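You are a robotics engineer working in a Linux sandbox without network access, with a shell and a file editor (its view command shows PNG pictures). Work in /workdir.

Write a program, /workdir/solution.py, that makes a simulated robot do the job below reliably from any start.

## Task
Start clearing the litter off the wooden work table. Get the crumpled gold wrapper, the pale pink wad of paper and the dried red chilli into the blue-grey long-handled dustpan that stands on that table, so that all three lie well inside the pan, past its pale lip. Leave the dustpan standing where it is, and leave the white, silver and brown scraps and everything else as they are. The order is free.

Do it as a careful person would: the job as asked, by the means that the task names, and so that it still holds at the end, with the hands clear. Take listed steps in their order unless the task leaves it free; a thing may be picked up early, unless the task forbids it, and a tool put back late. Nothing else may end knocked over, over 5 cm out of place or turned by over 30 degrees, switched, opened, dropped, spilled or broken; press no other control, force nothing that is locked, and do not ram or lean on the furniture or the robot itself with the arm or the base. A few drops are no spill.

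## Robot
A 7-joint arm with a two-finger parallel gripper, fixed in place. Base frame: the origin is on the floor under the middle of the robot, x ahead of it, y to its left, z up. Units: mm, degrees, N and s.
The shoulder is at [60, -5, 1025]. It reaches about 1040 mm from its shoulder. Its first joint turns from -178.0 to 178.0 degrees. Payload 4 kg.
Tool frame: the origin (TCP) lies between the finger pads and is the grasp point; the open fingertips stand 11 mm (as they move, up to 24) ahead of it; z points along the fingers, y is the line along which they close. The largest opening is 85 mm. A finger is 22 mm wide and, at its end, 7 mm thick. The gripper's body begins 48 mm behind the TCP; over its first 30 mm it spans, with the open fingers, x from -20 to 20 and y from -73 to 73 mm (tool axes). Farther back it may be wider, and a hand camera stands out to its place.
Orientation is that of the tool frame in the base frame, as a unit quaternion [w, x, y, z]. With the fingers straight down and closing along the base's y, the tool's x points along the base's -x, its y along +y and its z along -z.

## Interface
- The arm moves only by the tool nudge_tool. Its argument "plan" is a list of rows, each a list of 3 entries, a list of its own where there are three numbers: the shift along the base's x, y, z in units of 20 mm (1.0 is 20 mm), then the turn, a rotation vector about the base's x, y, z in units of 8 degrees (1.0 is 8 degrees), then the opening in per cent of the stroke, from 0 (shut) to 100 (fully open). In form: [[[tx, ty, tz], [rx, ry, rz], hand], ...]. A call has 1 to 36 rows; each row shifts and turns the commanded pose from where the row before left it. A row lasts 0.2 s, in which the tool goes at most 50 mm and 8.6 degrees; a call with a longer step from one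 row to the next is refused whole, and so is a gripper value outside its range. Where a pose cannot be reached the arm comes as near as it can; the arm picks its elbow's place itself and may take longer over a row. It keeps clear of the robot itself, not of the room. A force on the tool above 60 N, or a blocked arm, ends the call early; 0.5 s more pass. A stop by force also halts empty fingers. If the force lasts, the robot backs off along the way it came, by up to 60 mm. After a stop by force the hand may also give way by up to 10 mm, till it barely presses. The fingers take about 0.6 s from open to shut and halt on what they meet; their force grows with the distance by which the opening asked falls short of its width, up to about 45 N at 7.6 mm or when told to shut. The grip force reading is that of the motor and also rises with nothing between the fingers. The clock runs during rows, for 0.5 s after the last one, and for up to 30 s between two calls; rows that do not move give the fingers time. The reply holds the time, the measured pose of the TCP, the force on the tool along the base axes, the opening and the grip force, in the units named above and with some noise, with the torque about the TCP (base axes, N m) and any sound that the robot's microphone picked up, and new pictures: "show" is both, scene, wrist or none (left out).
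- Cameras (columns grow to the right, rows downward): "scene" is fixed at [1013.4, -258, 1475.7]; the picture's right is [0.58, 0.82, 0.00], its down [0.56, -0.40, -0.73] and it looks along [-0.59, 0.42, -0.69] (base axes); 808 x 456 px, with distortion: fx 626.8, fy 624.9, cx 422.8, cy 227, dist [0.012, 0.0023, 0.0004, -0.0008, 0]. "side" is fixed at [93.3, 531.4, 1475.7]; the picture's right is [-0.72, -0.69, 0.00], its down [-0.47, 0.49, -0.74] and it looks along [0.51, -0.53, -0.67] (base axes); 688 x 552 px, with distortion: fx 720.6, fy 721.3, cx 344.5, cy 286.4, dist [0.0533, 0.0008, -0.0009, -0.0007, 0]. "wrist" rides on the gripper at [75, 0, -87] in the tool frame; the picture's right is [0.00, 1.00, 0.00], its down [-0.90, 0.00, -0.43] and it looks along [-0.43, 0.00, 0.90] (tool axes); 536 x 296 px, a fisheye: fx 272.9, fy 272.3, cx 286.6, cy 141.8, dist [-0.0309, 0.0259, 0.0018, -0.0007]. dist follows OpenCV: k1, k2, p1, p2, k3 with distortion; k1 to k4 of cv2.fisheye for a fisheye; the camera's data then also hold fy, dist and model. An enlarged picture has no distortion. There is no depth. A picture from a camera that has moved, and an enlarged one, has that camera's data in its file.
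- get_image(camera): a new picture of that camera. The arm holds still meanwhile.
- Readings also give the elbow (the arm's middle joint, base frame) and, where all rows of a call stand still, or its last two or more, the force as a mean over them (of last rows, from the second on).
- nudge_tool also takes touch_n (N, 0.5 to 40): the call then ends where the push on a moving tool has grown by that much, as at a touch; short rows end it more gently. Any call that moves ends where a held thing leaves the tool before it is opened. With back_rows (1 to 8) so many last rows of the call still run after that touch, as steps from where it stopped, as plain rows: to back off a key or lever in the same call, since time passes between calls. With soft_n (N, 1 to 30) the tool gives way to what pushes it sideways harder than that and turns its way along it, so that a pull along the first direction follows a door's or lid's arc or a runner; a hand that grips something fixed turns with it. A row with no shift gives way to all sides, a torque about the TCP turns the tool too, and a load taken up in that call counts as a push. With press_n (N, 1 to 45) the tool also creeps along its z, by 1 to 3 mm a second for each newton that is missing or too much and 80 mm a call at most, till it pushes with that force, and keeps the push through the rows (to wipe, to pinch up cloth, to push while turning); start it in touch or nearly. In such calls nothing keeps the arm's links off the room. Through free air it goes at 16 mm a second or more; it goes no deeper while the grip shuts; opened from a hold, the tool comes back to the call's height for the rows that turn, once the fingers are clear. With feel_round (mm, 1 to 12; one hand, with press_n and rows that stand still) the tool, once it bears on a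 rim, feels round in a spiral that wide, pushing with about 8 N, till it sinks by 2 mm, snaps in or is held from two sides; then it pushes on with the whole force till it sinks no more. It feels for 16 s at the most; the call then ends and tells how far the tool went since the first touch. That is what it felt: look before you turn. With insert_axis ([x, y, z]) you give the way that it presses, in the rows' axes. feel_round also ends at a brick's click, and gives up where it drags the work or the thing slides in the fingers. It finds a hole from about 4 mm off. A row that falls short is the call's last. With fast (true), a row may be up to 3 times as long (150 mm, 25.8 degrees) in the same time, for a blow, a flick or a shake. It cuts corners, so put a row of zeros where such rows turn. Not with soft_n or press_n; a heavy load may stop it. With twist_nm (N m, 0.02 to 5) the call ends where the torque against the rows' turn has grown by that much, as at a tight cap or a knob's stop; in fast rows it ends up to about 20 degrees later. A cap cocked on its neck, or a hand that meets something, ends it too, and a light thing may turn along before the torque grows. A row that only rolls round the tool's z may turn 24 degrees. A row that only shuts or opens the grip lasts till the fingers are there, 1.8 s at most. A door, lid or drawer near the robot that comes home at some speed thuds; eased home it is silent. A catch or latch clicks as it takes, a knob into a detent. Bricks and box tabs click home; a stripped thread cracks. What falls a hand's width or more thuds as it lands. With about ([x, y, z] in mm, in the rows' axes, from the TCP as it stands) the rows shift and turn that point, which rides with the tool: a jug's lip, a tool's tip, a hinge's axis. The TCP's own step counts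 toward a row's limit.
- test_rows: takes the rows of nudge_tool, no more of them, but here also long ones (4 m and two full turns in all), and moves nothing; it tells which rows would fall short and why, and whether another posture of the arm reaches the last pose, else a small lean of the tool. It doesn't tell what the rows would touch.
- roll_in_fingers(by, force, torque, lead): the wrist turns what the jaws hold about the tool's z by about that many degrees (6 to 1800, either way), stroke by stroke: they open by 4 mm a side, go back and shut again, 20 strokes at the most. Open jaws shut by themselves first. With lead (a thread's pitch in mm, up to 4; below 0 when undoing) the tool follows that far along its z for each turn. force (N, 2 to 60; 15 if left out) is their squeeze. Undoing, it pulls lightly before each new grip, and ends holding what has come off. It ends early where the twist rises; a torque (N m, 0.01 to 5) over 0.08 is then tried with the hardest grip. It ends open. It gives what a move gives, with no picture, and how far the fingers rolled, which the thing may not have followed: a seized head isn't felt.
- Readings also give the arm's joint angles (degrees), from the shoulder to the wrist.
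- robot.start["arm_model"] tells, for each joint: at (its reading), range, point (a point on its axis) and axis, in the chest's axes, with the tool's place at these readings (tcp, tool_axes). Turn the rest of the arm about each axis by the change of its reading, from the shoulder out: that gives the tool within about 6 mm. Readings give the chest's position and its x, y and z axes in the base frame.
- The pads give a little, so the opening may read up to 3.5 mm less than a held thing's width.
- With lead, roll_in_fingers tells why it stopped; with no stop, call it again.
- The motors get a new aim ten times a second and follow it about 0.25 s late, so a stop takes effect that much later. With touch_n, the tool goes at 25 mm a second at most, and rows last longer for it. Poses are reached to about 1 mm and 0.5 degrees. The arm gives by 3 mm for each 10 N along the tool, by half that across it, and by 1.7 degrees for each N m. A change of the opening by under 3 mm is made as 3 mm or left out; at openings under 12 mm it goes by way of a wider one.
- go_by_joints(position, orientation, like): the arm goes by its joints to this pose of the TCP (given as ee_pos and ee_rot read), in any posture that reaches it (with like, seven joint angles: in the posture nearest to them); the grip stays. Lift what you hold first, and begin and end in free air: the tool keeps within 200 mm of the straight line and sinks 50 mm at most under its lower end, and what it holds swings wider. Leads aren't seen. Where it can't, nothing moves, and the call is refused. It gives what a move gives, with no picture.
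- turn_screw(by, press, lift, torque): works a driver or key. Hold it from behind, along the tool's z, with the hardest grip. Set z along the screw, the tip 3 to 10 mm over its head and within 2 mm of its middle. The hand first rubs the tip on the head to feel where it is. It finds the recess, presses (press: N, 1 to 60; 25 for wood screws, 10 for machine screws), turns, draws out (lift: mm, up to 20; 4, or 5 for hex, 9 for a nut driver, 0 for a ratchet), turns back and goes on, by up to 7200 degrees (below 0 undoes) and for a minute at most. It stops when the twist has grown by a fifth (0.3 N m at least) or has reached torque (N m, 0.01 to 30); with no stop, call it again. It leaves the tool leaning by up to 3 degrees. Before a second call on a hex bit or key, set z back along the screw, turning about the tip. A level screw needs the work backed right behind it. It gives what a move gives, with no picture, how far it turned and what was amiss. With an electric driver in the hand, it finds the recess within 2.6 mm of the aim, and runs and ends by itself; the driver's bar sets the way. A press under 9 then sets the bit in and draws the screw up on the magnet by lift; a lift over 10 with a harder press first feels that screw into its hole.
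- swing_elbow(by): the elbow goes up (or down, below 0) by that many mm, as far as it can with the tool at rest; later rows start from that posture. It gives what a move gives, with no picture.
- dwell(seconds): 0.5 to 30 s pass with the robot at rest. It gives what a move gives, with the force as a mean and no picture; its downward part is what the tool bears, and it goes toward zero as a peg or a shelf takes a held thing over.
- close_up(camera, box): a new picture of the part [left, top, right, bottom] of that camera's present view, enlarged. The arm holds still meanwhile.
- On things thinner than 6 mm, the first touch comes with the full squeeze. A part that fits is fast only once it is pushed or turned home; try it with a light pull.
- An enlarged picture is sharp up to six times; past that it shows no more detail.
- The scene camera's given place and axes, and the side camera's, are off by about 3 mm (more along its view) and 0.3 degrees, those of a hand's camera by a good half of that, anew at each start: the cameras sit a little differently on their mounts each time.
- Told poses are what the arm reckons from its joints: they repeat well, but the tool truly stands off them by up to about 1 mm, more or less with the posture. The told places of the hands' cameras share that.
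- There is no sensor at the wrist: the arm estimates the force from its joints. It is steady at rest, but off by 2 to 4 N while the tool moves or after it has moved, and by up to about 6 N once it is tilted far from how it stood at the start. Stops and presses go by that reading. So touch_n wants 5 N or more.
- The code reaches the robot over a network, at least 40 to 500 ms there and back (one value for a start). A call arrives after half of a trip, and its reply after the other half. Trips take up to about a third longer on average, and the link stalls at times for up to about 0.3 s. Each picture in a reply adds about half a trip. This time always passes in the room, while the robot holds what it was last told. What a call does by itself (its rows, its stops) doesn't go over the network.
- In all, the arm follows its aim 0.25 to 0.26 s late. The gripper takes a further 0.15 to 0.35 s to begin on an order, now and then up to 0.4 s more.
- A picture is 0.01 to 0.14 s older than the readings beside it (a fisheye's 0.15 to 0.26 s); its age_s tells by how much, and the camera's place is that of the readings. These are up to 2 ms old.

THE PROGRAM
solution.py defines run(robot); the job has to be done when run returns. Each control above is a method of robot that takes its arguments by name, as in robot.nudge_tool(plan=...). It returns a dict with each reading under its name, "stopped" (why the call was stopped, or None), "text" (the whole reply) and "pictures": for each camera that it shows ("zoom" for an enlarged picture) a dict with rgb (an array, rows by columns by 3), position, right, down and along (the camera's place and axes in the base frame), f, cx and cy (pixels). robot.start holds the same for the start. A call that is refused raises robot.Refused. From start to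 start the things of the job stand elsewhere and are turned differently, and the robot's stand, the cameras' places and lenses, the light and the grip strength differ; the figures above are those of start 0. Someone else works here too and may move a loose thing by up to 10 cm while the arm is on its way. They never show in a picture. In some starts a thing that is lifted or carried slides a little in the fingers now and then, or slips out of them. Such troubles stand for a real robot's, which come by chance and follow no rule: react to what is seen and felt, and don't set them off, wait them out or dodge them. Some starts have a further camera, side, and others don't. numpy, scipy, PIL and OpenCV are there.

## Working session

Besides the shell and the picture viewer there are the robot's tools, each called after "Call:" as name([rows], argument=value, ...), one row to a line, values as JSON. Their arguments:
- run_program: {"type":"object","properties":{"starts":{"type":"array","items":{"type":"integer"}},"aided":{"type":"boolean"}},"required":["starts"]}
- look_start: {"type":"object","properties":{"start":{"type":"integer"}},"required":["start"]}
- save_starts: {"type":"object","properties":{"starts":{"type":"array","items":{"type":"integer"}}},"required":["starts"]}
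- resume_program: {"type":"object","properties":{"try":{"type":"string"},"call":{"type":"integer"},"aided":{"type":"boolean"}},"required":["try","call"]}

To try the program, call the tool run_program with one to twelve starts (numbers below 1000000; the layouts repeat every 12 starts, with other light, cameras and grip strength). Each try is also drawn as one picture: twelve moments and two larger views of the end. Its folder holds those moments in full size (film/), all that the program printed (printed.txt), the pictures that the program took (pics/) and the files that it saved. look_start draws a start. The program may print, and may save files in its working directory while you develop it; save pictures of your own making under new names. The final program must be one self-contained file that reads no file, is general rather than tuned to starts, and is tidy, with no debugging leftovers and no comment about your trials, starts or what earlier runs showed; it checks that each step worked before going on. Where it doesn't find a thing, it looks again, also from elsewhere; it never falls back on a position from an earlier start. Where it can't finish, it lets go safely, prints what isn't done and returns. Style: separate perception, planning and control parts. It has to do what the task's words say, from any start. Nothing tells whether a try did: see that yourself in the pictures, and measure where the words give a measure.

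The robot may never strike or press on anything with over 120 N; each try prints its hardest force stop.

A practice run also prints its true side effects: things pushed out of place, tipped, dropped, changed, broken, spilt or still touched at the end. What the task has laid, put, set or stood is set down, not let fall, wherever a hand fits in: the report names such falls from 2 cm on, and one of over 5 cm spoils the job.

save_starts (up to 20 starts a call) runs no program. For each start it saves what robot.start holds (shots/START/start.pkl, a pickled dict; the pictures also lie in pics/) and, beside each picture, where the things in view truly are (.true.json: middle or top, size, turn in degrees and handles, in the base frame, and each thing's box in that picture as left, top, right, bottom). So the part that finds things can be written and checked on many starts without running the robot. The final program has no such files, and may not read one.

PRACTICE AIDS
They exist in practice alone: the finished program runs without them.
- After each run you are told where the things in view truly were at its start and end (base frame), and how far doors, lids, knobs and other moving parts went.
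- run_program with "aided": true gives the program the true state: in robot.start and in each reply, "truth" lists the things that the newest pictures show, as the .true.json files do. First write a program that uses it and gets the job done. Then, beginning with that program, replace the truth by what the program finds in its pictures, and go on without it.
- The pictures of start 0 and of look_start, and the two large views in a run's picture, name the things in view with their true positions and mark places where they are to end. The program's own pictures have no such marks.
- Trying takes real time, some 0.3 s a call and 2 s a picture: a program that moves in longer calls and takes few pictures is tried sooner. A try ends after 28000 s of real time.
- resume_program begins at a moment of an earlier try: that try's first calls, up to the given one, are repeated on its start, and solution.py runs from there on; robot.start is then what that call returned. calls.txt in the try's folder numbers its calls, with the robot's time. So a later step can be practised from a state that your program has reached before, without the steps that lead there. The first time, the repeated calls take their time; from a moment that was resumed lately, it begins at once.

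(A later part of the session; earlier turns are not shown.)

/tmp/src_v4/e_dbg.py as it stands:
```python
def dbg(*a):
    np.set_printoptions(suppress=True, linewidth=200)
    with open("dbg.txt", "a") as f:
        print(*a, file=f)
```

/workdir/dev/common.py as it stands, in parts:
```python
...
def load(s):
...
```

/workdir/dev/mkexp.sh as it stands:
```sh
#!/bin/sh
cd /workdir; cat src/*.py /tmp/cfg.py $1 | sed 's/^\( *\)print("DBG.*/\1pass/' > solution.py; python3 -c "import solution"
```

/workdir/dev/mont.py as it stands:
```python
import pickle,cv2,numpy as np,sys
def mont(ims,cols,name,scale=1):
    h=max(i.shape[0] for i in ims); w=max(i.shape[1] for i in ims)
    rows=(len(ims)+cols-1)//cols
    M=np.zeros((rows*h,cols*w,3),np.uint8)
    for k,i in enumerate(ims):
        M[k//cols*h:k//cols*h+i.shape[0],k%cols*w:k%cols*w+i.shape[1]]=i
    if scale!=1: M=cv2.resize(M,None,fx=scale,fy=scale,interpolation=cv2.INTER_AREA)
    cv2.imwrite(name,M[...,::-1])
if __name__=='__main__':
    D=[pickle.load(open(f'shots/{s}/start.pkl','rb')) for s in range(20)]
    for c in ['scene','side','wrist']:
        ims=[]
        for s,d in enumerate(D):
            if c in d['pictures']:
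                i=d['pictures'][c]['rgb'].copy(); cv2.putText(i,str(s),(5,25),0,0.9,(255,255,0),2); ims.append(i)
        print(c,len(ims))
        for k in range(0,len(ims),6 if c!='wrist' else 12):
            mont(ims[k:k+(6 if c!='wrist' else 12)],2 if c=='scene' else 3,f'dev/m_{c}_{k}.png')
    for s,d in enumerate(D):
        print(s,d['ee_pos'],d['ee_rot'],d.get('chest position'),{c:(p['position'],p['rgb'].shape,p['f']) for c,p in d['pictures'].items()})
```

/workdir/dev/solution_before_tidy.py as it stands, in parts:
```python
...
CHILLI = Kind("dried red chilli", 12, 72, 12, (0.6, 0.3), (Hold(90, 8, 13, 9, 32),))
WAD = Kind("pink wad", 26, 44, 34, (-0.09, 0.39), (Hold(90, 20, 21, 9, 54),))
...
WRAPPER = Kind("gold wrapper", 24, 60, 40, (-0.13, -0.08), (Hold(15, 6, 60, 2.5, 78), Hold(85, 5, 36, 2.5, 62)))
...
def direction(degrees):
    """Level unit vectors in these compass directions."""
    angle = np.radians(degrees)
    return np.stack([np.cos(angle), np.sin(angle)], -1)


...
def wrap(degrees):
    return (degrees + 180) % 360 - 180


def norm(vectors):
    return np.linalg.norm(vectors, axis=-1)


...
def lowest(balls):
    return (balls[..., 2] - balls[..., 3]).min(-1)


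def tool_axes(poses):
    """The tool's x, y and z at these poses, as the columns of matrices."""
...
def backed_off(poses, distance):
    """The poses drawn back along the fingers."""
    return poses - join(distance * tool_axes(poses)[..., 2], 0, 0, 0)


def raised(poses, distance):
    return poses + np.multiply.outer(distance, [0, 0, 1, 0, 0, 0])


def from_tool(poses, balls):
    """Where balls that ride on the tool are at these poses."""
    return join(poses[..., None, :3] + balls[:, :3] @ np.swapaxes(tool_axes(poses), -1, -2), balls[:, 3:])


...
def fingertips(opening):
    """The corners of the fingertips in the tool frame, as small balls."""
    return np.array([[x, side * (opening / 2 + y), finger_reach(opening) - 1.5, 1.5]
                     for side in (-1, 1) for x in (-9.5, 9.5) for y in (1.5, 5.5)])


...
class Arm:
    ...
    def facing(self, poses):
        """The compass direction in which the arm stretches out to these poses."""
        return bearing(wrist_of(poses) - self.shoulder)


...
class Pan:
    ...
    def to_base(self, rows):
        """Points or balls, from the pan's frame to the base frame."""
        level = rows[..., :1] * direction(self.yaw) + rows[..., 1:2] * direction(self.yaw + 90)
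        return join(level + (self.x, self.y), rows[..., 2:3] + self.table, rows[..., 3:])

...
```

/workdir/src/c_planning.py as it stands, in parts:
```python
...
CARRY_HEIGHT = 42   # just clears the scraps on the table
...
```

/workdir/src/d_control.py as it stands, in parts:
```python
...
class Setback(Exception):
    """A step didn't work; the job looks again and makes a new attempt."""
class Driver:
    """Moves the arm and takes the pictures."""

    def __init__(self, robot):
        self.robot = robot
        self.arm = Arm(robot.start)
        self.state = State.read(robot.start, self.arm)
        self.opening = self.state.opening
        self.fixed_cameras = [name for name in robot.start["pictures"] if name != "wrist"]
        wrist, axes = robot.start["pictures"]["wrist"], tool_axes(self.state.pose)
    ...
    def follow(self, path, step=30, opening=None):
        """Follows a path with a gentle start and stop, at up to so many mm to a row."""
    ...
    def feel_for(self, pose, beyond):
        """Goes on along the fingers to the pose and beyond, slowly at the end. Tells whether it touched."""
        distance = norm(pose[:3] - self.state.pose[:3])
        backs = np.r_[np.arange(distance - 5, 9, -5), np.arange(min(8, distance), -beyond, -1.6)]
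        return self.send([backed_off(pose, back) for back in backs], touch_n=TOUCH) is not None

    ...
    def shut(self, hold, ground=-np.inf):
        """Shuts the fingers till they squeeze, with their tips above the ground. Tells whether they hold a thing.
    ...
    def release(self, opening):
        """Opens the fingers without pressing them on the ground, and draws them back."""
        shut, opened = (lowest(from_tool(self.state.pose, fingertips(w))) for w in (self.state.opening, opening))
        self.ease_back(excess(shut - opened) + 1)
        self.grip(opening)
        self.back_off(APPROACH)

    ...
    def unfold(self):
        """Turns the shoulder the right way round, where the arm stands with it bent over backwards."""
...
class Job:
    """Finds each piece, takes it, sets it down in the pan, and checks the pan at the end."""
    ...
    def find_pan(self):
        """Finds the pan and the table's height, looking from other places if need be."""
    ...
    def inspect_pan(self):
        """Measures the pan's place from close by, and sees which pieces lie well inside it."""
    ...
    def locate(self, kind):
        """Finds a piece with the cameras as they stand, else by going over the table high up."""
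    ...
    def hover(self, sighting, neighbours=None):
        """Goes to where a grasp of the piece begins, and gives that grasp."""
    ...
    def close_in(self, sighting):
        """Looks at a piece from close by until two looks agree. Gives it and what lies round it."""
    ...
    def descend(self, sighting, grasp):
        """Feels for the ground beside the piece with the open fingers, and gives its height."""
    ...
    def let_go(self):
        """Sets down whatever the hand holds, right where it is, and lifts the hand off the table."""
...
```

Call:
run_program(starts=[200,203,205,206,207,208], aided=true)

```text
start 200: the program ran to its end; ended at 162 s after 92 calls; force stops 0; side effects: none; picture: runs/028_start200/film.png
truly, at the start (base frame, mm): paper wad middle [613.0, -71.0, 793.0], turned 179.0 degrees; blue dustpan top [601.0, 361.0, 783.0], turned -45.0 degrees; toffee wrapper middle [216.0, 402.0, 791.0], turned -140.0 degrees; dried chilli middle [461.0, 192.0, 786.0], turned -81.0 degrees; paper scrap middle [753.0, 88.0, 781.0], its own corners [[778.0, 79.0, 780.0], [766.0, 101.0, 783.0], [733.0, 116.0, 786.0], [741.0, 61.0, 780.0]], 100% lying open; blue dustpan middle [634.0, 394.0, 1223.0], turned -45.0 degrees; seed husk middle [764.0, 226.0, 783.0], turned 73.0 degrees
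truly, at the end (base frame, mm): paper wad middle [644.0, 331.0, 796.0], turned -179.0 degrees; blue dustpan top [601.0, 361.0, 783.0], turned -45.0 degrees; toffee wrapper middle [540.0, 371.0, 794.0], turned -129.0 degrees; dried chilli middle [604.0, 331.0, 789.0], turned -74.0 degrees; blue dustpan middle [634.0, 394.0, 1223.0], turned -45.0 degrees; seed husk middle [764.0, 226.0, 783.0], turned 73.0 degrees; foil shred middle [460.0, 488.0, 783.0], turned -68.0 degrees; bristles middle [693.0, 543.0, 810.0], turned to -0.9 degrees (shut -50.0, open 50.0); paper scrap middle [753.0, 88.0, 781.0], its own corners [[778.0, 79.0, 780.0], [766.0, 101.0, 783.0], [733.0, 116.0, 786.0], [741.0, 61.0, 780.0]], 100% lying open; bristles middle [693.0, 543.0, 790.0], turned to 0.0 degrees (shut -50.0, open 50.0); grey bin lid button middle [503.0, 651.0, 1079.0], slid to -0.0 (shut 0.0, open 4.0); paper wad middle [898.0, 304.0, 797.0], turned 135.0 degrees; bristles middle [734.0, 583.0, 810.0], turned to -0.9 degrees (shut -50.0, open 50.0); bristles middle [734.0, 583.0, 790.0], turned to 0.0 degrees (shut -50.0, open 50.0); paper wad middle [332.0, 530.0, 796.0], turned 10.0 degrees; grey bin middle [563.0, 700.0, 930.0], turned -45.0 degrees
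truly, parts that move: grey bin lid button slides from 0 (shut) to 4 (open) mm: -0 at the start, -0 to -0 on the way, -0 at the end; bristles turns from -50 (shut) to 50 (open) degrees: -0.9 at the start, -0.9 to -0.9 on the way, -0.9 at the end; bristles turns from -50 (shut) to 50 (open) degrees: 0 at the start, 0 to 0 on the way, 0 at the end; bristles turns from -50 (shut) to 50 (open) degrees: -0.9 at the start, -0.9 to -0.9 on the way, -0.9 at the end; bristles turns from -50 (shut) to 50 (open) degrees: 0 at the start, 0 to 0 on the way, 0 at the end; bristles turns from -50 (shut) to 50 (open) degrees: -0.9 at the start, -0.9 to -0.9 on the way, -0.9 at the end; bristles turns from -50 (shut) to 50 (open) degrees: 0 at the start, 0 to 0 on the way, 0 at the end
All three pieces lie well inside the dustpan.

start 203: the program ran to its end; ended at 156 s after 96 calls; force stops 0; side effects: none; picture: runs/028_start203/film.png
truly, at the start (base frame, mm): paper wad middle [819.0, 109.0, 793.0], turned 126.0 degrees; blue dustpan top [636.0, 325.0, 783.0], turned -45.0 degrees; toffee wrapper middle [319.0, 291.0, 791.0], turned 19.0 degrees; dried chilli middle [316.0, 159.0, 786.0], turned 92.0 degrees; paper wad middle [368.0, 495.0, 796.0], turned 10.0 degrees; foil shred middle [495.0, 453.0, 783.0], turned -68.0 degrees; blue dustpan middle [669.0, 358.0, 1223.0], turned -45.0 degrees; grey bin lid button middle [538.0, 616.0, 1079.0], slid to -0.0 (shut 0.0, open 4.0); left work table drawer middle [505.0, 211.0, 662.0], slid to 0.0 (shut 0.0, open 330.0)
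truly, at the end (base frame, mm): paper wad middle [677.0, 294.0, 796.0], turned 113.0 degrees; blue dustpan top [636.0, 325.0, 783.0], turned -45.0 degrees; toffee wrapper middle [625.0, 338.0, 794.0], turned -42.0 degrees; dried chilli middle [588.0, 301.0, 789.0], turned 131.0 degrees; blue dustpan middle [669.0, 358.0, 1223.0], turned -45.0 degrees; seed husk middle [799.0, 191.0, 783.0], turned 73.0 degrees; foil shred middle [495.0, 453.0, 783.0], turned -68.0 degrees; bristles middle [729.0, 507.0, 810.0], turned to -0.9 degrees (shut -50.0, open 50.0); paper scrap middle [788.0, 53.0, 781.0], its own corners [[814.0, 44.0, 780.0], [802.0, 66.0, 783.0], [768.0, 80.0, 786.0], [776.0, 26.0, 780.0]], 100% lying open; bristles middle [729.0, 508.0, 790.0], turned to 0.0 degrees (shut -50.0, open 50.0); grey bin lid button middle [538.0, 616.0, 1079.0], slid to -0.0 (shut 0.0, open 4.0); left work table drawer middle [505.0, 211.0, 662.0], slid to 0.0 (shut 0.0, open 330.0); paper wad middle [933.0, 269.0, 797.0], turned 135.0 degrees; bristles middle [769.0, 548.0, 810.0], turned to -0.9 degrees (shut -50.0, open 50.0); bristles middle [769.0, 548.0, 790.0], turned to 0.0 degrees (shut -50.0, open 50.0); paper wad middle [368.0, 495.0, 796.0], turned 10.0 degrees
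truly, parts that move: grey bin lid button slides from 0 (shut) to 4 (open) mm: -0 at the start, -0 to -0 on the way, -0 at the end; left work table drawer slides from 0 (shut) to 330 (open) mm: 0 at the start, 0 to 0 on the way, 0 at the end; bristles turns from -50 (shut) to 50 (open) degrees: -0.9 at the start, -0.9 to -0.9 on the way, -0.9 at the end; bristles turns from -50 (shut) to 50 (open) degrees: 0 at the start, 0 to 0 on the way, 0 at the end; bristles turns from -50 (shut) to 50 (open) degrees: -0.9 at the start, -0.9 to -0.9 on the way, -0.9 at the end; bristles turns from -50 (shut) to 50 (open) degrees: 0 at the start, 0 to 0 on the way, 0 at the end; bristles turns from -50 (shut) to 50 (open) degrees: -0.9 at the start, -0.9 to -0.9 on the way, -0.9 at the end; bristles turns from -50 (shut) to 50 (open) degrees: 0 at the start, 0 to 0 on the way, 0 at the end
All three pieces lie well inside the dustpan.

start 205: the program ran to its end; ended at 198 s after 112 calls; force stops 0; side effects: none; picture: runs/028_start205/film.png
truly, at the start (base frame, mm): paper wad middle [622.0, 112.0, 793.0], turned 113.0 degrees; blue dustpan top [636.0, 396.0, 783.0], turned -45.0 degrees; toffee wrapper middle [361.0, 181.0, 791.0], turned -87.0 degrees; dried chilli middle [426.0, 314.0, 786.0], turned 48.0 degrees; blue dustpan middle [669.0, 429.0, 1223.0], turned -45.0 degrees; paper scrap middle [788.0, 123.0, 781.0], its own corners [[814.0, 115.0, 780.0], [802.0, 136.0, 783.0], [768.0, 151.0, 786.0], [776.0, 97.0, 780.0]], 100% lying open
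truly, at the end (base frame, mm): paper wad middle [600.0, 414.0, 796.0], turned 107.0 degrees; blue dustpan top [636.0, 396.0, 783.0], turned -45.0 degrees; toffee wrapper middle [655.0, 335.0, 794.0], turned -67.0 degrees; dried chilli middle [660.0, 378.0, 789.0], turned 1.0 degrees; blue dustpan middle [669.0, 429.0, 1223.0], turned -45.0 degrees; grey bin lid button middle [538.0, 687.0, 1079.0], slid to -0.0 (shut 0.0, open 4.0); foil shred middle [495.0, 523.0, 783.0], turned -68.0 degrees; grey bin lid middle [605.0, 753.0, 1086.0], turned to 0.8 degrees (shut 0.0, open 92.0)
truly, parts that move: grey bin lid button slides from 0 (shut) to 4 (open) mm: -0 at the start, -0 to -0 on the way, -0 at the end; grey bin lid turns from 0 (shut) to 92 (open) degrees: 0.8 at the start, 0.8 to 0.8 on the way, 0.8 at the end; bristles turns from -50 (shut) to 50 (open) degrees: -0.9 at the start, -0.9 to -0.9 on the way, -0.9 at the end; bristles turns from -50 (shut) to 50 (open) degrees: 0 at the start, 0 to 0 on the way, 0 at the end; bristles turns from -50 (shut) to 50 (open) degrees: -0.9 at the start, -0.9 to -0.9 on the way, -0.9 at the end; bristles turns from -50 (shut) to 50 (open) degrees: 0 at the start, 0 to 0 on the way, 0 at the end; bristles turns from -50 (shut) to 50 (open) degrees: -0.9 at the start, -0.9 to -0.9 on the way, -0.9 at the end; bristles turns from -50 (shut) to 50 (open) degrees: 0 at the start, 0 to 0 on the way, 0 at the end
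gold wrapper: the arm didn't get there: stopped in row 7: the held thing left the tool; the commanded pose is now the measured one
All three pieces lie well inside the dustpan.

start 206: the program ran to its end; ended at 154 s after 87 calls; force stops 0; side effects: toffee wrapper was let fall 4 cm into its place; picture: runs/028_start206/film.png
truly, at the start (base frame, mm): paper wad middle [604.0, -95.0, 793.0], turned -94.0 degrees; blue dustpan top [672.0, 361.0, 783.0], turned -45.0 degrees; toffee wrapper middle [553.0, 229.0, 791.0], turned -85.0 degrees; dried chilli middle [447.0, 146.0, 786.0], turned 23.0 degrees
truly, at the end (base frame, mm): paper wad middle [664.0, 399.0, 796.0], turned -115.0 degrees; blue dustpan top [672.0, 361.0, 783.0], turned -45.0 degrees; toffee wrapper middle [675.0, 302.0, 794.0], turned -40.0 degrees; dried chilli middle [660.0, 347.0, 789.0], turned -18.0 degrees; blue dustpan middle [705.0, 394.0, 1223.0], turned -45.0 degrees; foil shred middle [530.0, 488.0, 783.0], turned -68.0 degrees; bristles middle [764.0, 543.0, 810.0], turned to -0.9 degrees (shut -50.0, open 50.0); bristles middle [764.0, 543.0, 790.0], turned to 0.0 degrees (shut -50.0, open 50.0); seed husk middle [834.0, 226.0, 783.0], turned 73.0 degrees; paper wad middle [403.0, 530.0, 796.0], turned 10.0 degrees; grey bin middle [633.0, 700.0, 930.0], turned -45.0 degrees; bristles middle [805.0, 583.0, 810.0], turned to -0.9 degrees (shut -50.0, open 50.0); grey bin lid middle [640.0, 718.0, 1086.0], turned to 0.8 degrees (shut 0.0, open 92.0); bristles middle [804.0, 583.0, 790.0], turned to 0.0 degrees (shut -50.0, open 50.0); paper scrap middle [824.0, 88.0, 781.0], its own corners [[849.0, 79.0, 780.0], [837.0, 101.0, 783.0], [803.0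, 116.0, 786.0], [812.0, 61.0, 780.0]], 100% lying open; bristles middle [845.0, 624.0, 810.0], turned to -0.9 degrees (shut -50.0, open 50.0)
truly, parts that move: bristles turns from -50 (shut) to 50 (open) degrees: -0.9 at the start, -0.9 to -0.9 on the way, -0.9 at the end; bristles turns from -50 (shut) to 50 (open) degrees: 0 at the start, 0 to 0 on the way, 0 at the end; bristles turns from -50 (shut) to 50 (open) degrees: -0.9 at the start, -0.9 to -0.9 on the way, -0.9 at the end; bristles turns from -50 (shut) to 50 (open) degrees: 0 at the start, 0 to 0 on the way, 0 at the end; bristles turns from -50 (shut) to 50 (open) degrees: -0.9 at the start, -0.9 to -0.9 on the way, -0.9 at the end; bristles turns from -50 (shut) to 50 (open) degrees: 0 at the start, 0 to 0 on the way, 0 at the end; grey bin lid turns from 0 (shut) to 92 (open) degrees: 0.8 at the start, 0.8 to 0.8 on the way, 0.8 at the end
gold wrapper: the arm didn't get there: stopped in row 10: the held thing left the tool; the commanded pose is now the measured one
All three pieces lie well inside the dustpan.

start 207: the program ran to its end; ended at 156 s after 90 calls; force stops 0; side effects: none; picture: runs/028_start207/film.png
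truly, at the start (base frame, mm): paper wad middle [514.0, -474.0, 793.0], turned 136.0 degrees; blue dustpan top [680.0, -270.0, 783.0], turned -90.0 degrees; toffee wrapper middle [333.0, 62.0, 791.0], turned -9.0 degrees; dried chilli middle [389.0, -497.0, 786.0], turned 74.0 degrees; blue dustpan middle [727.0, -270.0, 1223.0], turned -90.0 degrees; paper scrap middle [595.0, -570.0, 781.0], its own corners [[607.0, -594.0, 780.0], [613.0, -570.0, 783.0], [600.0, -536.0, 786.0], [568.0, -580.0, 780.0]], 100% lying open; foil shred middle [670.0, -80.0, 783.0], turned -113.0 degrees
truly, at the end (base frame, mm): paper wad middle [689.0, -231.0, 796.0], turned 125.0 degrees; blue dustpan top [680.0, -270.0, 783.0], turned -90.0 degrees; toffee wrapper middle [704.0, -285.0, 794.0], turned -60.0 degrees; dried chilli middle [635.0, -254.0, 789.0], turned 93.0 degrees; blue dustpan middle [727.0, -270.0, 1223.0], turned -90.0 degrees; grey bin lid button middle [816.0, 5.0, 1079.0], slid to -0.0 (shut 0.0, open 4.0); grey bin lid middle [910.0, 5.0, 1086.0], turned to 0.8 degrees (shut 0.0, open 92.0); foil shred middle [670.0, -80.0, 783.0], turned -113.0 degrees; grey bin middle [893.0, -3.0, 930.0], turned -90.0 degrees; bristles middle [874.0, -206.0, 810.0], turned to -0.9 degrees (shut -50.0, open 50.0); paper wad middle [610.0, 40.0, 796.0], turned -35.0 degrees; bristles middle [874.0, -206.0, 790.0], turned to 0.0 degrees (shut -50.0, open 50.0)
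truly, parts that move: grey bin lid button slides from 0 (shut) to 4 (open) mm: -0 at the start, -0 to -0 on the way, -0 at the end; bristles turns from -50 (shut) to 50 (open) degrees: -0.9 at the start, -0.9 to -0.9 on the way, -0.9 at the end; bristles turns from -50 (shut) to 50 (open) degrees: 0 at the start, 0 to 0 on the way, 0 at the end; bristles turns from -50 (shut) to 50 (open) degrees: -0.9 at the start, -0.9 to -0.9 on the way, -0.9 at the end; bristles turns from -50 (shut) to 50 (open) degrees: 0 at the start, 0 to 0 on the way, 0 at the end; bristles turns from -50 (shut) to 50 (open) degrees: -0.9 at the start, -0.9 to -0.9 on the way, -0.9 at the end; bristles turns from -50 (shut) to 50 (open) degrees: 0 at the start, 0 to 0 on the way, 0 at the end; bristles turns from -50 (shut) to 50 (open) degrees: -0.9 at the start, -0.9 to -0.9 on the way, -0.9 at the end
All three pieces lie well inside the dustpan.

start 208: the program ran to its end; ended at 182 s after 91 calls; force stops 0; side effects: none; picture: runs/028_start208/film.png
truly, at the start (base frame, mm): paper wad middle [694.0, -44.0, 793.0], turned 141.0 degrees; blue dustpan top [636.0, 325.0, 783.0], turned -45.0 degrees; toffee wrapper middle [232.0, 423.0, 791.0], turned 174.0 degrees; dried chilli middle [330.0, 200.0, 786.0], turned -175.0 degrees; blue dustpan middle [669.0, 358.0, 1223.0], turned -45.0 degrees; left work table drawer middle [505.0, 211.0, 662.0], slid to 0.0 (shut 0.0, open 330.0); paper scrap middle [788.0, 53.0, 781.0], its own corners [[814.0, 44.0, 780.0], [802.0, 66.0, 783.0], [768.0, 80.0, 786.0], [776.0, 26.0, 780.0]], 100% lying open
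truly, at the end (base frame, mm): paper wad middle [609.0, 366.0, 796.0], turned 92.0 degrees; blue dustpan top [636.0, 325.0, 783.0], turned -45.0 degrees; toffee wrapper middle [639.0, 260.0, 794.0], turned 170.0 degrees; dried chilli middle [601.0, 330.0, 789.0], turned 161.0 degrees; blue dustpan middle [669.0, 358.0, 1223.0], turned -45.0 degrees; seed husk middle [799.0, 191.0, 783.0], turned 73.0 degrees; foil shred middle [495.0, 453.0, 783.0], turned -68.0 degrees; bristles middle [729.0, 507.0, 810.0], turned to -0.9 degrees (shut -50.0, open 50.0); paper scrap middle [788.0, 53.0, 781.0], its own corners [[814.0, 44.0, 780.0], [802.0, 66.0, 783.0], [768.0, 80.0, 786.0], [776.0, 26.0, 780.0]], 100% lying open; bristles middle [729.0, 508.0, 790.0], turned to 0.0 degrees (shut -50.0, open 50.0); grey bin lid button middle [538.0, 616.0, 1079.0], slid to -0.0 (shut 0.0, open 4.0); paper wad middle [933.0, 269.0, 797.0], turned 135.0 degrees; left work table drawer middle [505.0, 211.0, 662.0], slid to 0.0 (shut 0.0, open 330.0); bristles middle [769.0, 548.0, 810.0], turned to -0.9 degrees (shut -50.0, open 50.0); bristles middle [769.0, 548.0, 790.0], turned to 0.0 degrees (shut -50.0, open 50.0); paper wad middle [368.0, 495.0, 796.0], turned 10.0 degrees
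truly, parts that move: left work table drawer slides from 0 (shut) to 330 (open) mm: 0 at the start, 0 to 0 on the way, 0 at the end; grey bin lid button slides from 0 (shut) to 4 (open) mm: -0 at the start, -0 to -0 on the way, -0 at the end; bristles turns from -50 (shut) to 50 (open) degrees: -0.9 at the start, -0.9 to -0.9 on the way, -0.9 at the end; bristles turns from -50 (shut) to 50 (open) degrees: 0 at the start, 0 to 0 on the way, 0 at the end; bristles turns from -50 (shut) to 50 (open) degrees: -0.9 at the start, -0.9 to -0.9 on the way, -0.9 at the end; bristles turns from -50 (shut) to 50 (open) degrees: 0 at the start, 0 to 0 on the way, 0 at the end; bristles turns from -50 (shut) to 50 (open) degrees: -0.9 at the start, -0.9 to -0.9 on the way, -0.9 at the end; bristles turns from -50 (shut) to 50 (open) degrees: 0 at the start, 0 to 0 on the way, 0 at the end
All three pieces lie well inside the dustpan.
```

```bash
cd /workdir && for s in 200 203 205 206 207 208; do echo == $s; awk '/^look gold/{p=1} /^look pink/{p=0} p' runs/028_start$s/dbg.txt | grep -v "^track" | cut -c1-170 | awk '/^felt/{q=1} q' | head -24; done
```

```text
== 200
felt 780.5078924156084 True [211.1 409.7 791.9 142.9   4.   -3.2]
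   send 69.8 3 cmd 85.0 w 85.0 f 0.0 [212. 409. 800. 143.   4.  -3.] None []
   send 71.3 2 cmd 81.0 w 81.1 f 0.0 [212. 409. 800. 143.   4.  -3.] None []
   send 72.8 2 cmd 77.0 w 77.2 f 0.0 [212. 409. 800. 143.   4.  -3.] None []
   send 74.1 2 cmd 73.0 w 73.3 f 0.0 [212. 409. 800. 143.   4.  -3.] None []
   send 75.4 2 cmd 69.0 w 69.0 f 0.0 [212. 409. 800. 143.   4.  -3.] None []
   send 76.9 2 cmd 65.0 w 65.1 f 0.1 [212. 409. 800. 143.   4.  -3.] None []
   send 78.2 2 cmd 61.0 w 61.2 f 0.1 [212. 409. 800. 143.   4.  -3.] None []
   send 79.4 2 cmd 57.0 w 59.7 f 17.8 [212. 409. 801. 143.   4.  -3.] None []
grip 59.7 [212.2 409.2 800.6 143.    4.   -3.3] 15 5 57.0 17.8
   send 81.5 7 cmd 57.0 w 59.7 f 17.9 [212. 409. 842. 143.   4.  -3.] None []
travel 0 [532. 378. 805. 154.   0.   0.] maxz 845.0
   send 88.9 25 cmd 57.0 w 59.7 f 17.9 [532. 377. 845. 154.  -0.   0.] None []
   send 94.1 18 cmd 57.0 w 59.7 f 18.1 [533. 378. 804. 154.  -0.   0.] stopped in row 17: the force on the tool changed by as much as was asked; the commanded pose now li
drop [-60. -36.] [ 0.3 -0.  -0.4 -0.1 -0.1  0.1] 59.7 [ 21.7  59.2 -38.1  67.1  36.   65.1  93. ]
   send 95.4 3 cmd 57.0 w 59.7 f 17.9 [533. 377. 806. 154.  -0.   0.] None []
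   send 96.9 2 cmd 78.0 w 78.4 f 0.0 [533. 377. 806. 154.   0.  -0.] None []
   send 98.8 6 cmd 78.0 w 78.4 f 0.1 [533. 378. 845. 154.   0.  -0.] None []
travel 0 [604. -71. 804. -23.   0.   0.] maxz 879.0
   send 107.5 29 cmd 60.3 w 60.5 f 0.1 [604. -71. 879. -23.   0.  -0.] None []
== 203
felt 779.669830143354 True [314.7 288.2 791.  137.1  -3.5   3.3]
   send 65.9 3 cmd 85.0 w 85.1 f 0.1 [314. 288. 799. 137.  -3.   3.] None []
   send 66.9 2 cmd 81.0 w 81.1 f 0.1 [314. 288. 799. 137.  -3.   3.] None []
   send 68.0 2 cmd 77.0 w 77.1 f 0.2 [314. 288. 799. 137.  -3.   3.] None []
   send 69.5 2 cmd 73.0 w 73.2 f 0.0 [314. 288. 799. 137.  -3.   3.] None []
   send 70.5 2 cmd 69.0 w 69.2 f 0.1 [314. 288. 799. 137.  -3.   3.] None []
   send 72.0 2 cmd 65.0 w 65.2 f 0.1 [314. 288. 799. 137.  -3.   3.] None []
   send 73.0 2 cmd 61.0 w 61.2 f 0.0 [314. 288. 799. 137.  -3.   3.] None []
   send 74.2 3 cmd 61.0 w 61.2 f 0.1 [314. 288. 800. 137.  -3.   3.] None []
   send 75.7 2 cmd 57.0 w 60.4 f 17.7 [314. 288. 800. 137.  -3.   3.] None []
grip 60.4 [313.5 288.5 800.5 136.5  -3.3   3.4] 15 15 57.0 17.7
   send 77.8 7 cmd 57.0 w 60.4 f 17.3 [314. 289. 843. 137.  -3.   3.] None []
travel 0 [618. 338. 806.  74.  -5.  -5.] maxz 845.0
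   send 83.3 19 cmd 57.0 w 60.4 f 17.3 [615. 335. 845.  75.  -5.  -5.] None []
   send 88.3 18 cmd 57.0 w 59.7 f 19.1 [618. 338. 804.  74.  -5.  -5.] stopped in row 18: the force on the tool changed by as much as was asked; the commanded pose now li
drop [-24.   0.] [-0.4 -0.1 -1.8 -0.   0.2 -0.1] 59.7 [ 36.1  54.9  12.8  65.6 -15.4  54.4  53.2]
   send 89.6 3 cmd 57.0 w 59.7 f 19.0 [617. 338. 804.  74.  -5.  -5.] None []
   send 91.0 2 cmd 78.0 w 78.5 f 0.1 [617. 338. 804.  74.  -5.  -5.] None []
   send 92.8 6 cmd 78.0 w 78.5 f 0.1 [614. 334. 844.  74.  -5.  -5.] None []
travel 0 [818. 112. 806. -37. -17.  11.] maxz 892.0
   send 101.1 28 cmd 67.0 w 67.3 f 0.1 [796. 126. 877. -38. -17.  11.] None []
== 205
felt 780.28292608863 True [359.4 185.1 790.9  32.2   0.1   0. ]
   send 73.3 3 cmd 85.0 w 84.8 f 0.1 [359. 185. 799.  32.   0.   0.] None []
   send 75.0 2 cmd 81.0 w 80.9 f 0.0 [359. 185. 799.  32.   0.   0.] None []
   send 76.7 2 cmd 77.0 w 76.7 f 0.0 [359. 185. 799.  32.   0.   0.] None []
   send 77.8 2 cmd 73.0 w 72.8 f 0.0 [359. 185. 799.  32.   0.   0.] None []
   send 79.0 2 cmd 69.0 w 68.9 f 0.0 [359. 185. 799.  32.   0.   0.] None []
   send 80.1 2 cmd 65.0 w 64.7 f 0.0 [359. 185. 799.  32.   0.   0.] None []
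   send 81.7 2 cmd 61.0 w 60.8 f 0.0 [359. 185. 799.  32.   0.   0.] None []
   send 83.1 3 cmd 61.0 w 60.8 f 0.1 [359. 185. 800.  32.   0.   0.] None []
   send 84.3 2 cmd 57.0 w 60.3 f 18.1 [360. 186. 801.  32.   0.   0.] None []
grip 60.3 [359.6 185.5 801.2  32.2   0.1   0.1] 15 15 57.0 18.1
   send 87.0 7 cmd 57.0 w 57.2 f 0.2 [359. 185. 842.  32.   0.  -0.] stopped in row 7: the held thing left the tool; the commanded pose is now the measured one []
SETBACK gold wrapper the arm didn't get there: stopped in row 7: the held thing left the tool; the commanded pose is now the measured one [359. 185. 842.  32.   0.  -0.]
travel 0 [361. 181. 803. -51.   0.   0.] maxz 878.0
   send 92.4 17 cmd 69.1 w 69.7 f 0.0 [360. 182. 878. -51.  -0.   0.] None []
look gold wrapper [357.5 180.7 792.3] 111 0.99 shift 4.2 op 69 cost 4.3
travel 0 [360. 181. 803. -74.   0.   0.] maxz 878.0
   send 95.7 7 cmd 66.7 w 66.3 f 0.0 [360. 181. 878. -74.  -0.  -0.] None []
look gold wrapper [357.  179.3 792.3] 110 1.0 shift 1.5 op 67 cost 3.8
travel 0 [359. 180. 803. -75.   0.   0.] maxz 878.0
   send 98.4 4 cmd 66.9 w 66.3 f 0.1 [359. 181. 878. -75.  -0.  -0.] None []
   send 104.3 32 cmd 66.9 w 66.3 f 0.3 [360. 179. 797. -75.   0.  -0.] stopped in row 26: the force on the tool changed by as much as was asked; the commanded pose now li
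felt 780.5354931972213 True [359.5 179.3 797.4 -74.7   0.3  -0. ]
   send 105.6 3 cmd 66.9 w 66.3 f 0.1 [359. 179. 803. -75.   0.   0.] None []
== 206
felt 780.4 True [551.8 232.9 790.9  35.6  -0.   -0. ]
   send 69.9 3 cmd 85.0 w 85.0 f 0.0 [552. 233. 800.  36.  -0.  -0.] None []
   send 71.0 2 cmd 81.0 w 80.6 f 0.0 [552. 233. 800.  36.  -0.  -0.] None []
   send 72.5 2 cmd 77.0 w 76.7 f 0.1 [552. 233. 800.  36.  -0.  -0.] None []
   send 73.6 2 cmd 73.0 w 72.7 f 0.2 [552. 233. 800.  36.  -0.  -0.] None []
   send 75.2 2 cmd 69.0 w 68.8 f 0.0 [552. 233. 800.  36.  -0.  -0.] None []
   send 76.2 2 cmd 65.0 w 64.8 f 0.1 [552. 233. 800.  36.  -0.  -0.] None []
   send 77.3 2 cmd 61.0 w 60.8 f 0.1 [552. 233. 800.  36.  -0.  -0.] None []
   send 78.3 2 cmd 57.0 w 60.5 f 18.0 [552. 233. 800.  36.  -0.  -0.] None []
grip 60.5 [552.5 232.7 799.8  35.6  -0.   -0. ] 15 15 57.0 18.0
   send 80.4 7 cmd 57.0 w 60.5 f 18.1 [553. 233. 841.  36.  -0.  -0.] None []
travel 0 [672. 308. 805.  75.  -5.   0.] maxz 845.0
   send 84.4 10 cmd 57.0 w 58.0 f 2.9 [668. 308. 845.  76.  -5.   0.] stopped in row 10: the held thing left the tool; the commanded pose is now the measured one []
SETBACK gold wrapper the arm didn't get there: stopped in row 10: the held thing left the tool; the commanded pose is now the measured one [668. 308. 845.  76.  -5.   0.]
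travel 0 [671. 304. 802.  85.   0.   0.] maxz 877.0
   send 87.7 7 cmd 85.0 w 85.3 f 0.1 [671. 304. 877.  85.  -0.  -0.] None []
look gold wrapper [674.1 300.8 795.4] 152 1.0 shift 8.3 op 85 cost 6.5
travel 0 [671. 303. 803.  77.  -1.  -5.] maxz 877.0
   send 90.2 5 cmd 85.0 w 85.3 f 0.2 [670. 298. 877.  77.  -1.  -5.] None []
look gold wrapper [674.  300.4 795.4] 150 1.0 shift 0.4 op 85 cost 7.0
travel 0 [606. -93. 804.  65.   0.   0.] maxz 879.0
   send 96.1 17 cmd 61.6 w 62.3 f 0.0 [605. -94. 879.  65.  -0.  -0.] None []
== 207
felt 780.1573480970357 True [332.2  58.5 790.7 -76.5   0.   -0.2]
   send 67.5 3 cmd 85.0 w 85.3 f 0.0 [332.  58. 799. -77.   0.  -0.] None []
   send 68.5 2 cmd 81.0 w 81.3 f 0.0 [332.  58. 799. -76.   0.  -0.] None []
   send 70.0 2 cmd 77.0 w 77.2 f 0.0 [332.  58. 799. -76.   0.  -0.] None []
   send 71.5 2 cmd 73.0 w 73.1 f 0.0 [332.  58. 799. -76.   0.  -0.] None []
   send 73.0 2 cmd 69.0 w 69.4 f 0.0 [332.  58. 799. -76.   0.  -0.] None []
   send 74.0 2 cmd 65.0 w 65.3 f 0.0 [332.  58. 799. -76.   0.  -0.] None []
   send 75.0 2 cmd 61.0 w 61.2 f 0.1 [332.  58. 799. -76.   0.  -0.] None []
   send 76.2 3 cmd 61.0 w 61.2 f 0.1 [332.  59. 800. -76.   0.  -0.] None []
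   send 77.8 2 cmd 57.0 w 59.5 f 16.8 [332.  59. 800. -76.   0.  -0.] None []
   send 78.8 2 cmd 53.0 w 59.5 f 21.7 [332.  59. 800. -76.   0.  -0.] None []
grip 59.5 [331.6  58.6 800.4 -76.    0.   -0.2] 15 15 53.0 21.7
   send 80.8 7 cmd 53.0 w 59.5 f 21.3 [332.  58. 842. -76.   0.  -0.] None []
travel 0 [ 697. -286.  804. -129.   -5.    0.] maxz 847.0
   send 88.2 29 cmd 53.0 w 59.5 f 22.3 [ 692. -286.  843. -129.   -5.   -0.] None []
   send 92.6 18 cmd 53.0 w 59.2 f 16.6 [ 696. -286.  805. -129.   -5.    0.] stopped in row 16: the force on the tool changed by as much as was asked; the commanded pose 
drop [12. 12.] [-0.4  0.5  0.4 -0.  -0.2  0.2] 59.2 [ -25.7   63.    -1.5   46.    -0.8   66.2 -103.4]
   send 93.8 3 cmd 53.0 w 59.2 f 16.7 [ 696. -286.  806. -129.   -5.    0.] None []
   send 95.2 2 cmd 78.0 w 78.9 f 0.0 [ 696. -286.  806. -129.   -5.    0.] None []
   send 97.0 6 cmd 78.0 w 78.9 f 0.0 [ 693. -286.  846. -129.   -5.    0.] None []
travel 0 [ 515. -469.  804.  -53.    0.    0.] maxz 879.0
   send 102.4 15 cmd 67.4 w 67.7 f 0.0 [ 515. -468.  879.  -53.   -0.    0.] None []
== 208
felt 780.3442491567349 True [236.3 426.2 791.7 108.9   1.7  -4.9]
   send 76.7 3 cmd 85.0 w 85.1 f 0.1 [236. 426. 800. 109.   2.  -5.] None []
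   send 78.4 2 cmd 81.0 w 81.3 f 0.0 [236. 426. 800. 109.   2.  -5.] None []
   send 80.2 2 cmd 77.0 w 77.1 f 0.0 [236. 426. 800. 109.   2.  -5.] None []
   send 81.9 2 cmd 73.0 w 73.3 f 0.1 [236. 426. 800. 109.   2.  -5.] None []
   send 83.1 2 cmd 69.0 w 69.1 f 0.0 [236. 426. 800. 109.   2.  -5.] None []
   send 84.8 2 cmd 65.0 w 64.6 f 0.1 [236. 426. 800. 109.   2.  -5.] None []
   send 86.6 2 cmd 61.0 w 60.8 f 0.1 [236. 426. 800. 109.   2.  -5.] None []
   send 88.0 3 cmd 61.0 w 60.8 f 0.1 [236. 426. 800. 109.   2.  -5.] None []
   send 89.7 2 cmd 57.0 w 60.2 f 19.8 [236. 426. 802. 109.   2.  -5.] None []
grip 60.2 [236.1 425.5 801.6 108.9   1.7  -5. ] 15 15 57.0 19.8
   send 91.9 7 cmd 57.0 w 59.2 f 17.9 [236. 426. 843. 109.   2.  -5.] None []
   send 93.2 2 cmd 53.0 w 59.2 f 23.6 [236. 426. 843. 109.   2.  -5.] None []
travel 0 [644. 264. 806. 104.   0.   0.] maxz 861.0
   send 100.9 26 cmd 53.0 w 59.5 f 25.5 [644. 263. 846. 105.   0.   0.] None []
   send 106.9 18 cmd 53.0 w 59.5 f 25.4 [644. 264. 802. 104.  -0.   0.] stopped in row 17: the force on the tool changed by as much as was asked; the commanded pose now l
drop [ 48. -36.] [ 0.4 -0.1 -4.  -0.2 -0.   0.2] 59.5 [ 11.   62.8 -34.8  56.4  33.   69.3  62.5]
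   send 108.3 3 cmd 53.0 w 59.5 f 24.6 [643. 264. 803. 104.   0.   0.] None []
   send 109.9 2 cmd 78.0 w 78.1 f 0.1 [643. 264. 803. 104.   0.   0.] None []
   send 112.0 6 cmd 78.0 w 78.1 f 0.1 [644. 265. 843. 104.  -0.   0.] None []
travel 0 [689. -44. 804. -31.   0.   0.] maxz 882.0
   send 120.4 23 cmd 62.3 w 62.7 f 0.0 [688. -46. 878. -30.  -0.   0.] None []
```

```bash
cd /workdir && ls runs | cut -c1-3 | uniq -c | tr '\n' ' '; echo; cat runs/0{19,2?}_start*/printed.txt 2>/dev/null | grep -v "^All three" | sed 's/row [0-9]*/row N/' | cut -c1-110 | sort | uniq -c | sort -rn | head -20; for r in 020 021 022 023 025; do ls -d runs/${r}_* 2>/dev/null | sed 's/.*start//' | tr '\n' ' '; echo " <- $r"; done; ls runs/028_start206 runs/028_start206/pics | head -30
```

```text
      1 004       1 005       1 006       1 007       4 008       1 009       1 010       2 011       4 012       6 013       2 014      12 015       4 016       4 017       8 018       6 019       1 020       1 021       1 022       4 023      12 024       4 025      12 026      12 027       6 028 
      9 gold wrapper: the arm didn't get there: stopped in row N: the held thing left the tool; the commanded pose is 
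      1 pink wad: the fingers shut on nothing
      1 Traceback (most recent call last):
      1 KeyError: 'ee_rot'
      1   File "solution.py", line 292, in read
      1   File "solution.py", line 1444, in run
      1   File "<frozen runpy>", line 88, in _run_code
      1   File "<frozen runpy>", line 203, in _run_module_as_main
      1     w, x, y, z = reply["ee_rot"]
      1     job.find_pan(); d.state = State.read(robot.get_image(camera='wrist'), d.arm); d.opening = d.state.opening
      1                  ~~~~~^^^^^^^^^^
      1                               ~~~~~~~~~~^^^^^^^^^^^^^^^^^^^^^^^^^^^^^^^^^^^^^^^^
43  <- 020
43  <- 021
43  <- 022
11 23 35 47  <- 023
11 23 35 47  <- 025
runs/028_start206:
calls.txt
dbg.txt
film
film.png
pics
printed.txt
solution.py

runs/028_start206/pics:
000_scene.json
000_scene.png
000_side.json
000_side.png
000_wrist.json
000_wrist.png
003_wrist.json
003_wrist.png
004_scene.json
004_scene.png
007_wrist.json
007_wrist.png
009_wrist.json
009_wrist.png
025_wrist.json
025_wrist.png
026_scene.json
026_scene.png
029_wrist.json
029_wrist.png
```

```bash
cd /workdir && for r in 022 023 025; do f=$(ls runs/${r}_*/dbg.txt 2>/dev/null | head -1); echo $f; grep EXP $f | head -10 | cut -c1-200; done; ls shots | tr '\n' ' '; cat dev/common.py
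```

```text
runs/022_start43/dbg.txt
EXP0 yaw-81 tilt162 z785 a-85 lag20 tip0.8 pax-24 seen38 felt1 | w36.8 f28 lift36.8 carry30.0 OK 33:37/15,29:37/22,25:37/29,
EXP1 yaw-106 tilt162 z785 a-13 lag20 tip0.8 pax-13 seen59 felt1 | w51.2 f24 LOST row 4: the held th flew8 57:58/4,53:55/14,49:53/17,45:53/23,41:51/24,
EXP2 yaw-103 tilt162 z785 a-91 lag2.5 tip0.8 pax-25 seen37 felt1 | w37.2 f15 lift37.2 carry37.2 OK 33:37/15,
EXP3 yaw-131 tilt162 z785 a-13 lag2.5 tip0.8 pax-13 seen59 felt1 | w56.4 f16 LOST row 4: the held th flew2 53:56/16,
EXP4 yaw-141 tilt162 z785 a-88 lag20 tip0.8 pax8 seen43 felt1 | w31.2 f28 lift31.2 carry31.2 OK 29:31/17,25:31/16,21:31/28,
EXP5 yaw-128 tilt162 z785 a-21 lag20 tip0.8 pax-13 seen59 felt1 | w0.0 f23 LOST empty flew41 53:55/16,45:55/1,
EXP6 yaw-141 tilt162 z785 a-80 lag2.5 tip0.8 pax-9 seen41 felt1 | w36.0 f17 lift36.0 carry36.0 OK 33:36/17,
EXP7 yaw-138 tilt162 z785 a-21 lag2.5 tip0.8 pax-10 seen58 felt1 | w55.6 f17 LOST row 4: the held th flew3 53:56/17,
EXP8 yaw-145 tilt162 z785 a-84 lag20 tip0.8 pax8 seen44 felt1 | w40.0 f28 lift40.0 carry40.0 OK 37:40/17,33:40/17,29:40/28,
EXP9 yaw-144 tilt162 z785 a-28 lag20 tip0.8 pax-9 seen59 felt1 | w0.0 f23 LOST empty flew50 
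runs/023_start11/dbg.txt
EXP tilt5 z791 a21 lag0 tip0.8 pax14 seen55 felt0 | w60.8 c57 f19 lift60.8 carry60.8 OK 
EXP tilt5 z791 a88 lag1 tip0.8 pax9 seen32 felt0 | w39.6 c37 f18 lift39.1 carry39.1 OK 
EXP tilt5 z791 a80 lag1 tip0.8 pax10 seen36 felt0 | w39.1 c33 f20 lift39.1 carry39.1 OK 
EXP tilt5 z791 a22 lag0 tip0.8 pax11 seen56 felt0 | w60.8 c57 f18 lift60.8 carry60.4 OK 
EXP tilt5 z791 a78 lag1 tip0.8 pax7 seen37 felt1 | w42.4 c37 f21 lift42.4 carry42.4 OK 
EXP tilt5 z791 a91 lag1 tip0.8 pax8 seen34 felt0 | w40.0 c37 f18 LOST row 5: the held th flew7 
EXP tilt5 z791 a19 lag0 tip0.8 pax10 seen56 felt0 | w60.4 c57 f18 lift59.2 carry59.2 OK 
EXP tilt5 z791 a82 lag1 tip0.8 pax9 seen34 felt0 | w40.0 c37 f19 lift40.0 LOST row 5: the held th flew35 
EXP tilt5 z791 a92 lag1 tip0.8 pax8 seen32 felt0 | w40.0 c37 f18 lift40.0 carry40.0 OK 
EXP tilt5 z791 a12 lag0 tip0.8 pax8 seen54 felt0 | w59.2 c53 f20 lift59.2 carry59.2 OK 
runs/025_start11/dbg.txt
EXP tilt5 z791 a26 lag0 tip0.8 pax12 seen55 felt0 | w61.2 c57 f19 lift61.2 carry61.2 OK 
EXP tilt5 z791 a16 lag0 tip0.8 pax9 seen50 felt0 | w59.5 c53 f26 lift59.5 carry59.5 OK 
EXP tilt5 z791 a10 lag0 tip0.8 pax7 seen54 felt0 | w59.5 c53 f26 lift59.5 carry59.5 OK 
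EXP tilt5 z791 a13 lag0 tip0.8 pax9 seen54 felt1 | w59.5 c53 f20 lift59.5 carry59.5 OK 
EXP tilt5 z791 a21 lag0 tip0.8 pax5 seen48 felt0 | w59.5 c53 f26 lift59.5 carry58.3 OK 
EXP tilt5 z791 a25 lag0 tip0.8 pax11 seen54 felt0 | w60.8 c57 f18 lift60.8 carry60.0 OK 
EXP tilt5 z791 a18 lag0 tip0.8 pax7 seen47 felt0 | w60.4 c57 f18 lift60.4 carry60.4 OK 
EXP tilt5 z791 a28 lag0 tip0.8 pax9 seen52 felt0 | w61.2 c57 f18 lift61.2 carry59.2 OK 
EXP tilt5 z791 a29 lag0 tip0.8 pax7 seen54 felt0 | w61.2 c57 f18 lift61.2 carry61.2 OK 
EXP tilt5 z791 a9 lag0 tip0.8 pax6 seen54 felt0 | w60.0 c57 f18 lift60.0 carry60.0 OK 
0 1 10 11 12 13 14 15 16 17 18 19 2 20 21 22 23 24 25 26 27 28 29 3 30 31 32 33 34 35 36 37 38 39 4 40 41 42 43 44 45 46 47 48 49 5 50 51 52 53 54 55 56 57 58 59 6 7 8 9 import pickle,json,glob,cv2,numpy as np,os,sys
sys.path.insert(0,'/workdir'); sys.path.insert(0,'/workdir/dev')
from mont import mont
def load(s):
    d=pickle.load(open(f'/workdir/shots/{s}/start.pkl','rb'))
    T={}
    for f in sorted(glob.glob(f'/workdir/shots/{s}/pics/*.true.json')):
        for t in json.load(open(f))['things']:
            n=t['name']
            if n=='blue dustpan' and 'top' in t: n='pan'
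            if n=='paper wad' and t['size'][2]>27: n='white wad'
            T[n]=t
    return d,T
def project(p,P):
    P=np.asarray(P,float); d=P-p['position']
    X=d@p['right'];Y=d@p['down'];Z=d@p['along']
    k=p.get('dist'); m=p.get('model')
    if m=='fisheye':
        r=np.hypot(X,Y)+1e-9; th=np.arctan2(r,Z); t2=th*th
        s=th*(1+t2*(k[0]+t2*(k[1]+t2*(k[2]+t2*k[3]))))/r
        x=X*s;y=Y*s
    else:
        Z=np.maximum(Z,1e-3);x=X/Z;y=Y/Z
        if k is not None:
            r2=x*x+y*y; g=1+r2*(k[0]+r2*(k[1]+r2*k[4]))
            x,y=x*g+2*k[2]*x*y+k[3]*(r2+2*x*x),y*g+k[2]*(r2+2*y*y)+2*k[3]*x*y
    return np.stack([p['f']*x+p['cx'],p.get('fy',p['f'])*y+p['cy']],-1)
def ortho(p,c,yaw,z,w,h,res):
    a=np.radians(yaw); ex=np.array([np.cos(a),np.sin(a),0]); ey=np.array([-np.sin(a),np.cos(a),0])
    u=(np.arange(int(w/res))+.5)*res-w/2; v=h/2-(np.arange(int(h/res))+.5)*res
    U,V=np.meshgrid(u,v)
    P=np.array([c[0],c[1],z])+U[...,None]*ex+V[...,None]*ey
    q=project(p,P).astype(np.float32)
    return cv2.remap(p['rgb'],q[...,0],q[...,1],cv2.INTER_CUBIC)
```

```bash
cd /workdir && python3 - <<'E'
import json,glob
f=sorted(glob.glob('shots/0/pics/*side*.true.json'))[0]
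for t in json.load(open(f))['things']:
    if t['name'] in('toffee wrapper','dried chilli','paper wad'): print(t)
E
cat > dev/exp9.py <<'E'
NAMES = {WRAPPER: "toffee wrapper", WAD: "paper wad", CHILLI: "dried chilli"}
def run(robot):
    np.set_printoptions(precision=1, suppress=True, linewidth=200)
    rng = np.random.default_rng(int(robot.start["pictures"]["scene"]["rgb"].sum()) % 100000 + SEED)
    job = Job(robot); d = job.driver
    job.find_pan(); d.unfold(); job.inspect_pan()
    def truth(kind):
        for cam in ("wrist", "scene"):
            r = robot.get_image(camera=cam)
            ts = [t for t in r.get("truth", []) if t["name"] == NAMES[kind] and "centre" in t]
            ts = [t for t in ts if norm(np.array(t["centre"]) - d.state.pose[:3]) < 160]
            if ts: return min(ts, key=lambda t: norm(np.array(t["centre"]) - d.state.pose[:3]))
    def inhand(kind):
        t = truth(kind)
        if t is None: return "?"
        o = (np.array(t["centre"]) - d.state.pose[:3]) @ tool_axes(d.state.pose)
        return f"({o[0]:.0f},{o[1]:.0f},{o[2]:.0f} y{wrap(2*(d.state.pose[3]-90-t['yaw']))/2:.0f} t{t.get('tilt',0):.0f} w{d.state.opening:.1f})"
    for kind, count in PLAN:
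        s = None
        for n in range(count):
            msg = f"EXP {kind.name[-6:]} "
            try:
                s, nb = job.close_in(s if s is not None else job.locate(kind))
                job.holds[kind] = HOLDS(kind, rng, n)
                grasp = job.hover(s, nb)
                msg += f"a{grasp.hold.angle} q{grasp.hold.squeeze} pre" + inhand(kind)
                ground = job.descend(s, grasp)
                job.pan = replace(job.pan, table=ground)
                if not d.shut(grasp.hold, ground): raise Setback("." * 37 + "empty")
                z0 = d.state.pose.copy()
                tip = lowest(from_tool(z0, fingertips(d.state.opening))) - ground
                msg += f" tip{tip:.1f} c{d.opening:.0f} f{d.state.grip_force:.0f} shut" + inhand(kind)
                def held(label):
                    nonlocal msg
                    msg += f" {label}" + inhand(kind)
                    if not d.shut(grasp.hold): raise Setback("." * 37 + "empty")
                d.follow([raised(d.state.pose, CARRY_HEIGHT)], step=12); held("lift")
                top = d.state.pose.copy()
                away = job.pan.to_base(np.array([0, -260., 0]))[:2] - top[:2]
                away = away / norm(away) * 150 if norm(away) > 60 else 100 * direction(job.pan.yaw)
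                mid = d.arm.facing(top) - top[3]
                d.follow([top + (*away, 0, np.clip(mid, -50, 50), 0, 0)], step=20); held("out")
                top[3] += np.clip(mid, -25, 25)
                d.follow([top], step=20); held("back")
                d.feel_for(np.r_[top[:2], z0[2], top[3:]] if norm(top[4:]) < 1 else backed_off(top, -CARRY_HEIGHT), 8)
                d.release(max(grasp.hold.free_width, min(d.state.opening + 15, 85)))
                msg += " OK"
            except Setback as e:
                msg += f" LOST {str(e)[34:55]}"
                job.let_go(); s = None
            dbg(msg)
E
cat > /tmp/cfg.py <<'E'
SEED=1
PLAN=[(WRAPPER,6),(WAD,1),(CHILLI,1)]
def HOLDS(kind,rng,n): return kind.holds
E
sh dev/mkexp.sh dev/exp9.py
```

```text
{'name': 'paper wad', 'centre': [665.0, 6.0, 793.0], 'size': [48.0, 36.0, 26.0], 'yaw': -177.0, 'tilt': 0, 'foot_top_z': [780.0, 806.0], 'box': [295, 266, 325, 290]}
{'name': 'toffee wrapper', 'centre': [515.0, 108.0, 791.0], 'size': [62.0, 43.0, 26.0], 'yaw': -127.0, 'tilt': 5, 'foot_top_z': [775.0, 808.0], 'box': [310, 357, 361, 389]}
{'name': 'dried chilli', 'centre': [448.0, 119.0, 786.0], 'size': [105.0, 17.0, 12.0], 'yaw': -138.0, 'tilt': 0, 'foot_top_z': [780.0, 792.0], 'box': [322, 404, 410, 415]}
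```

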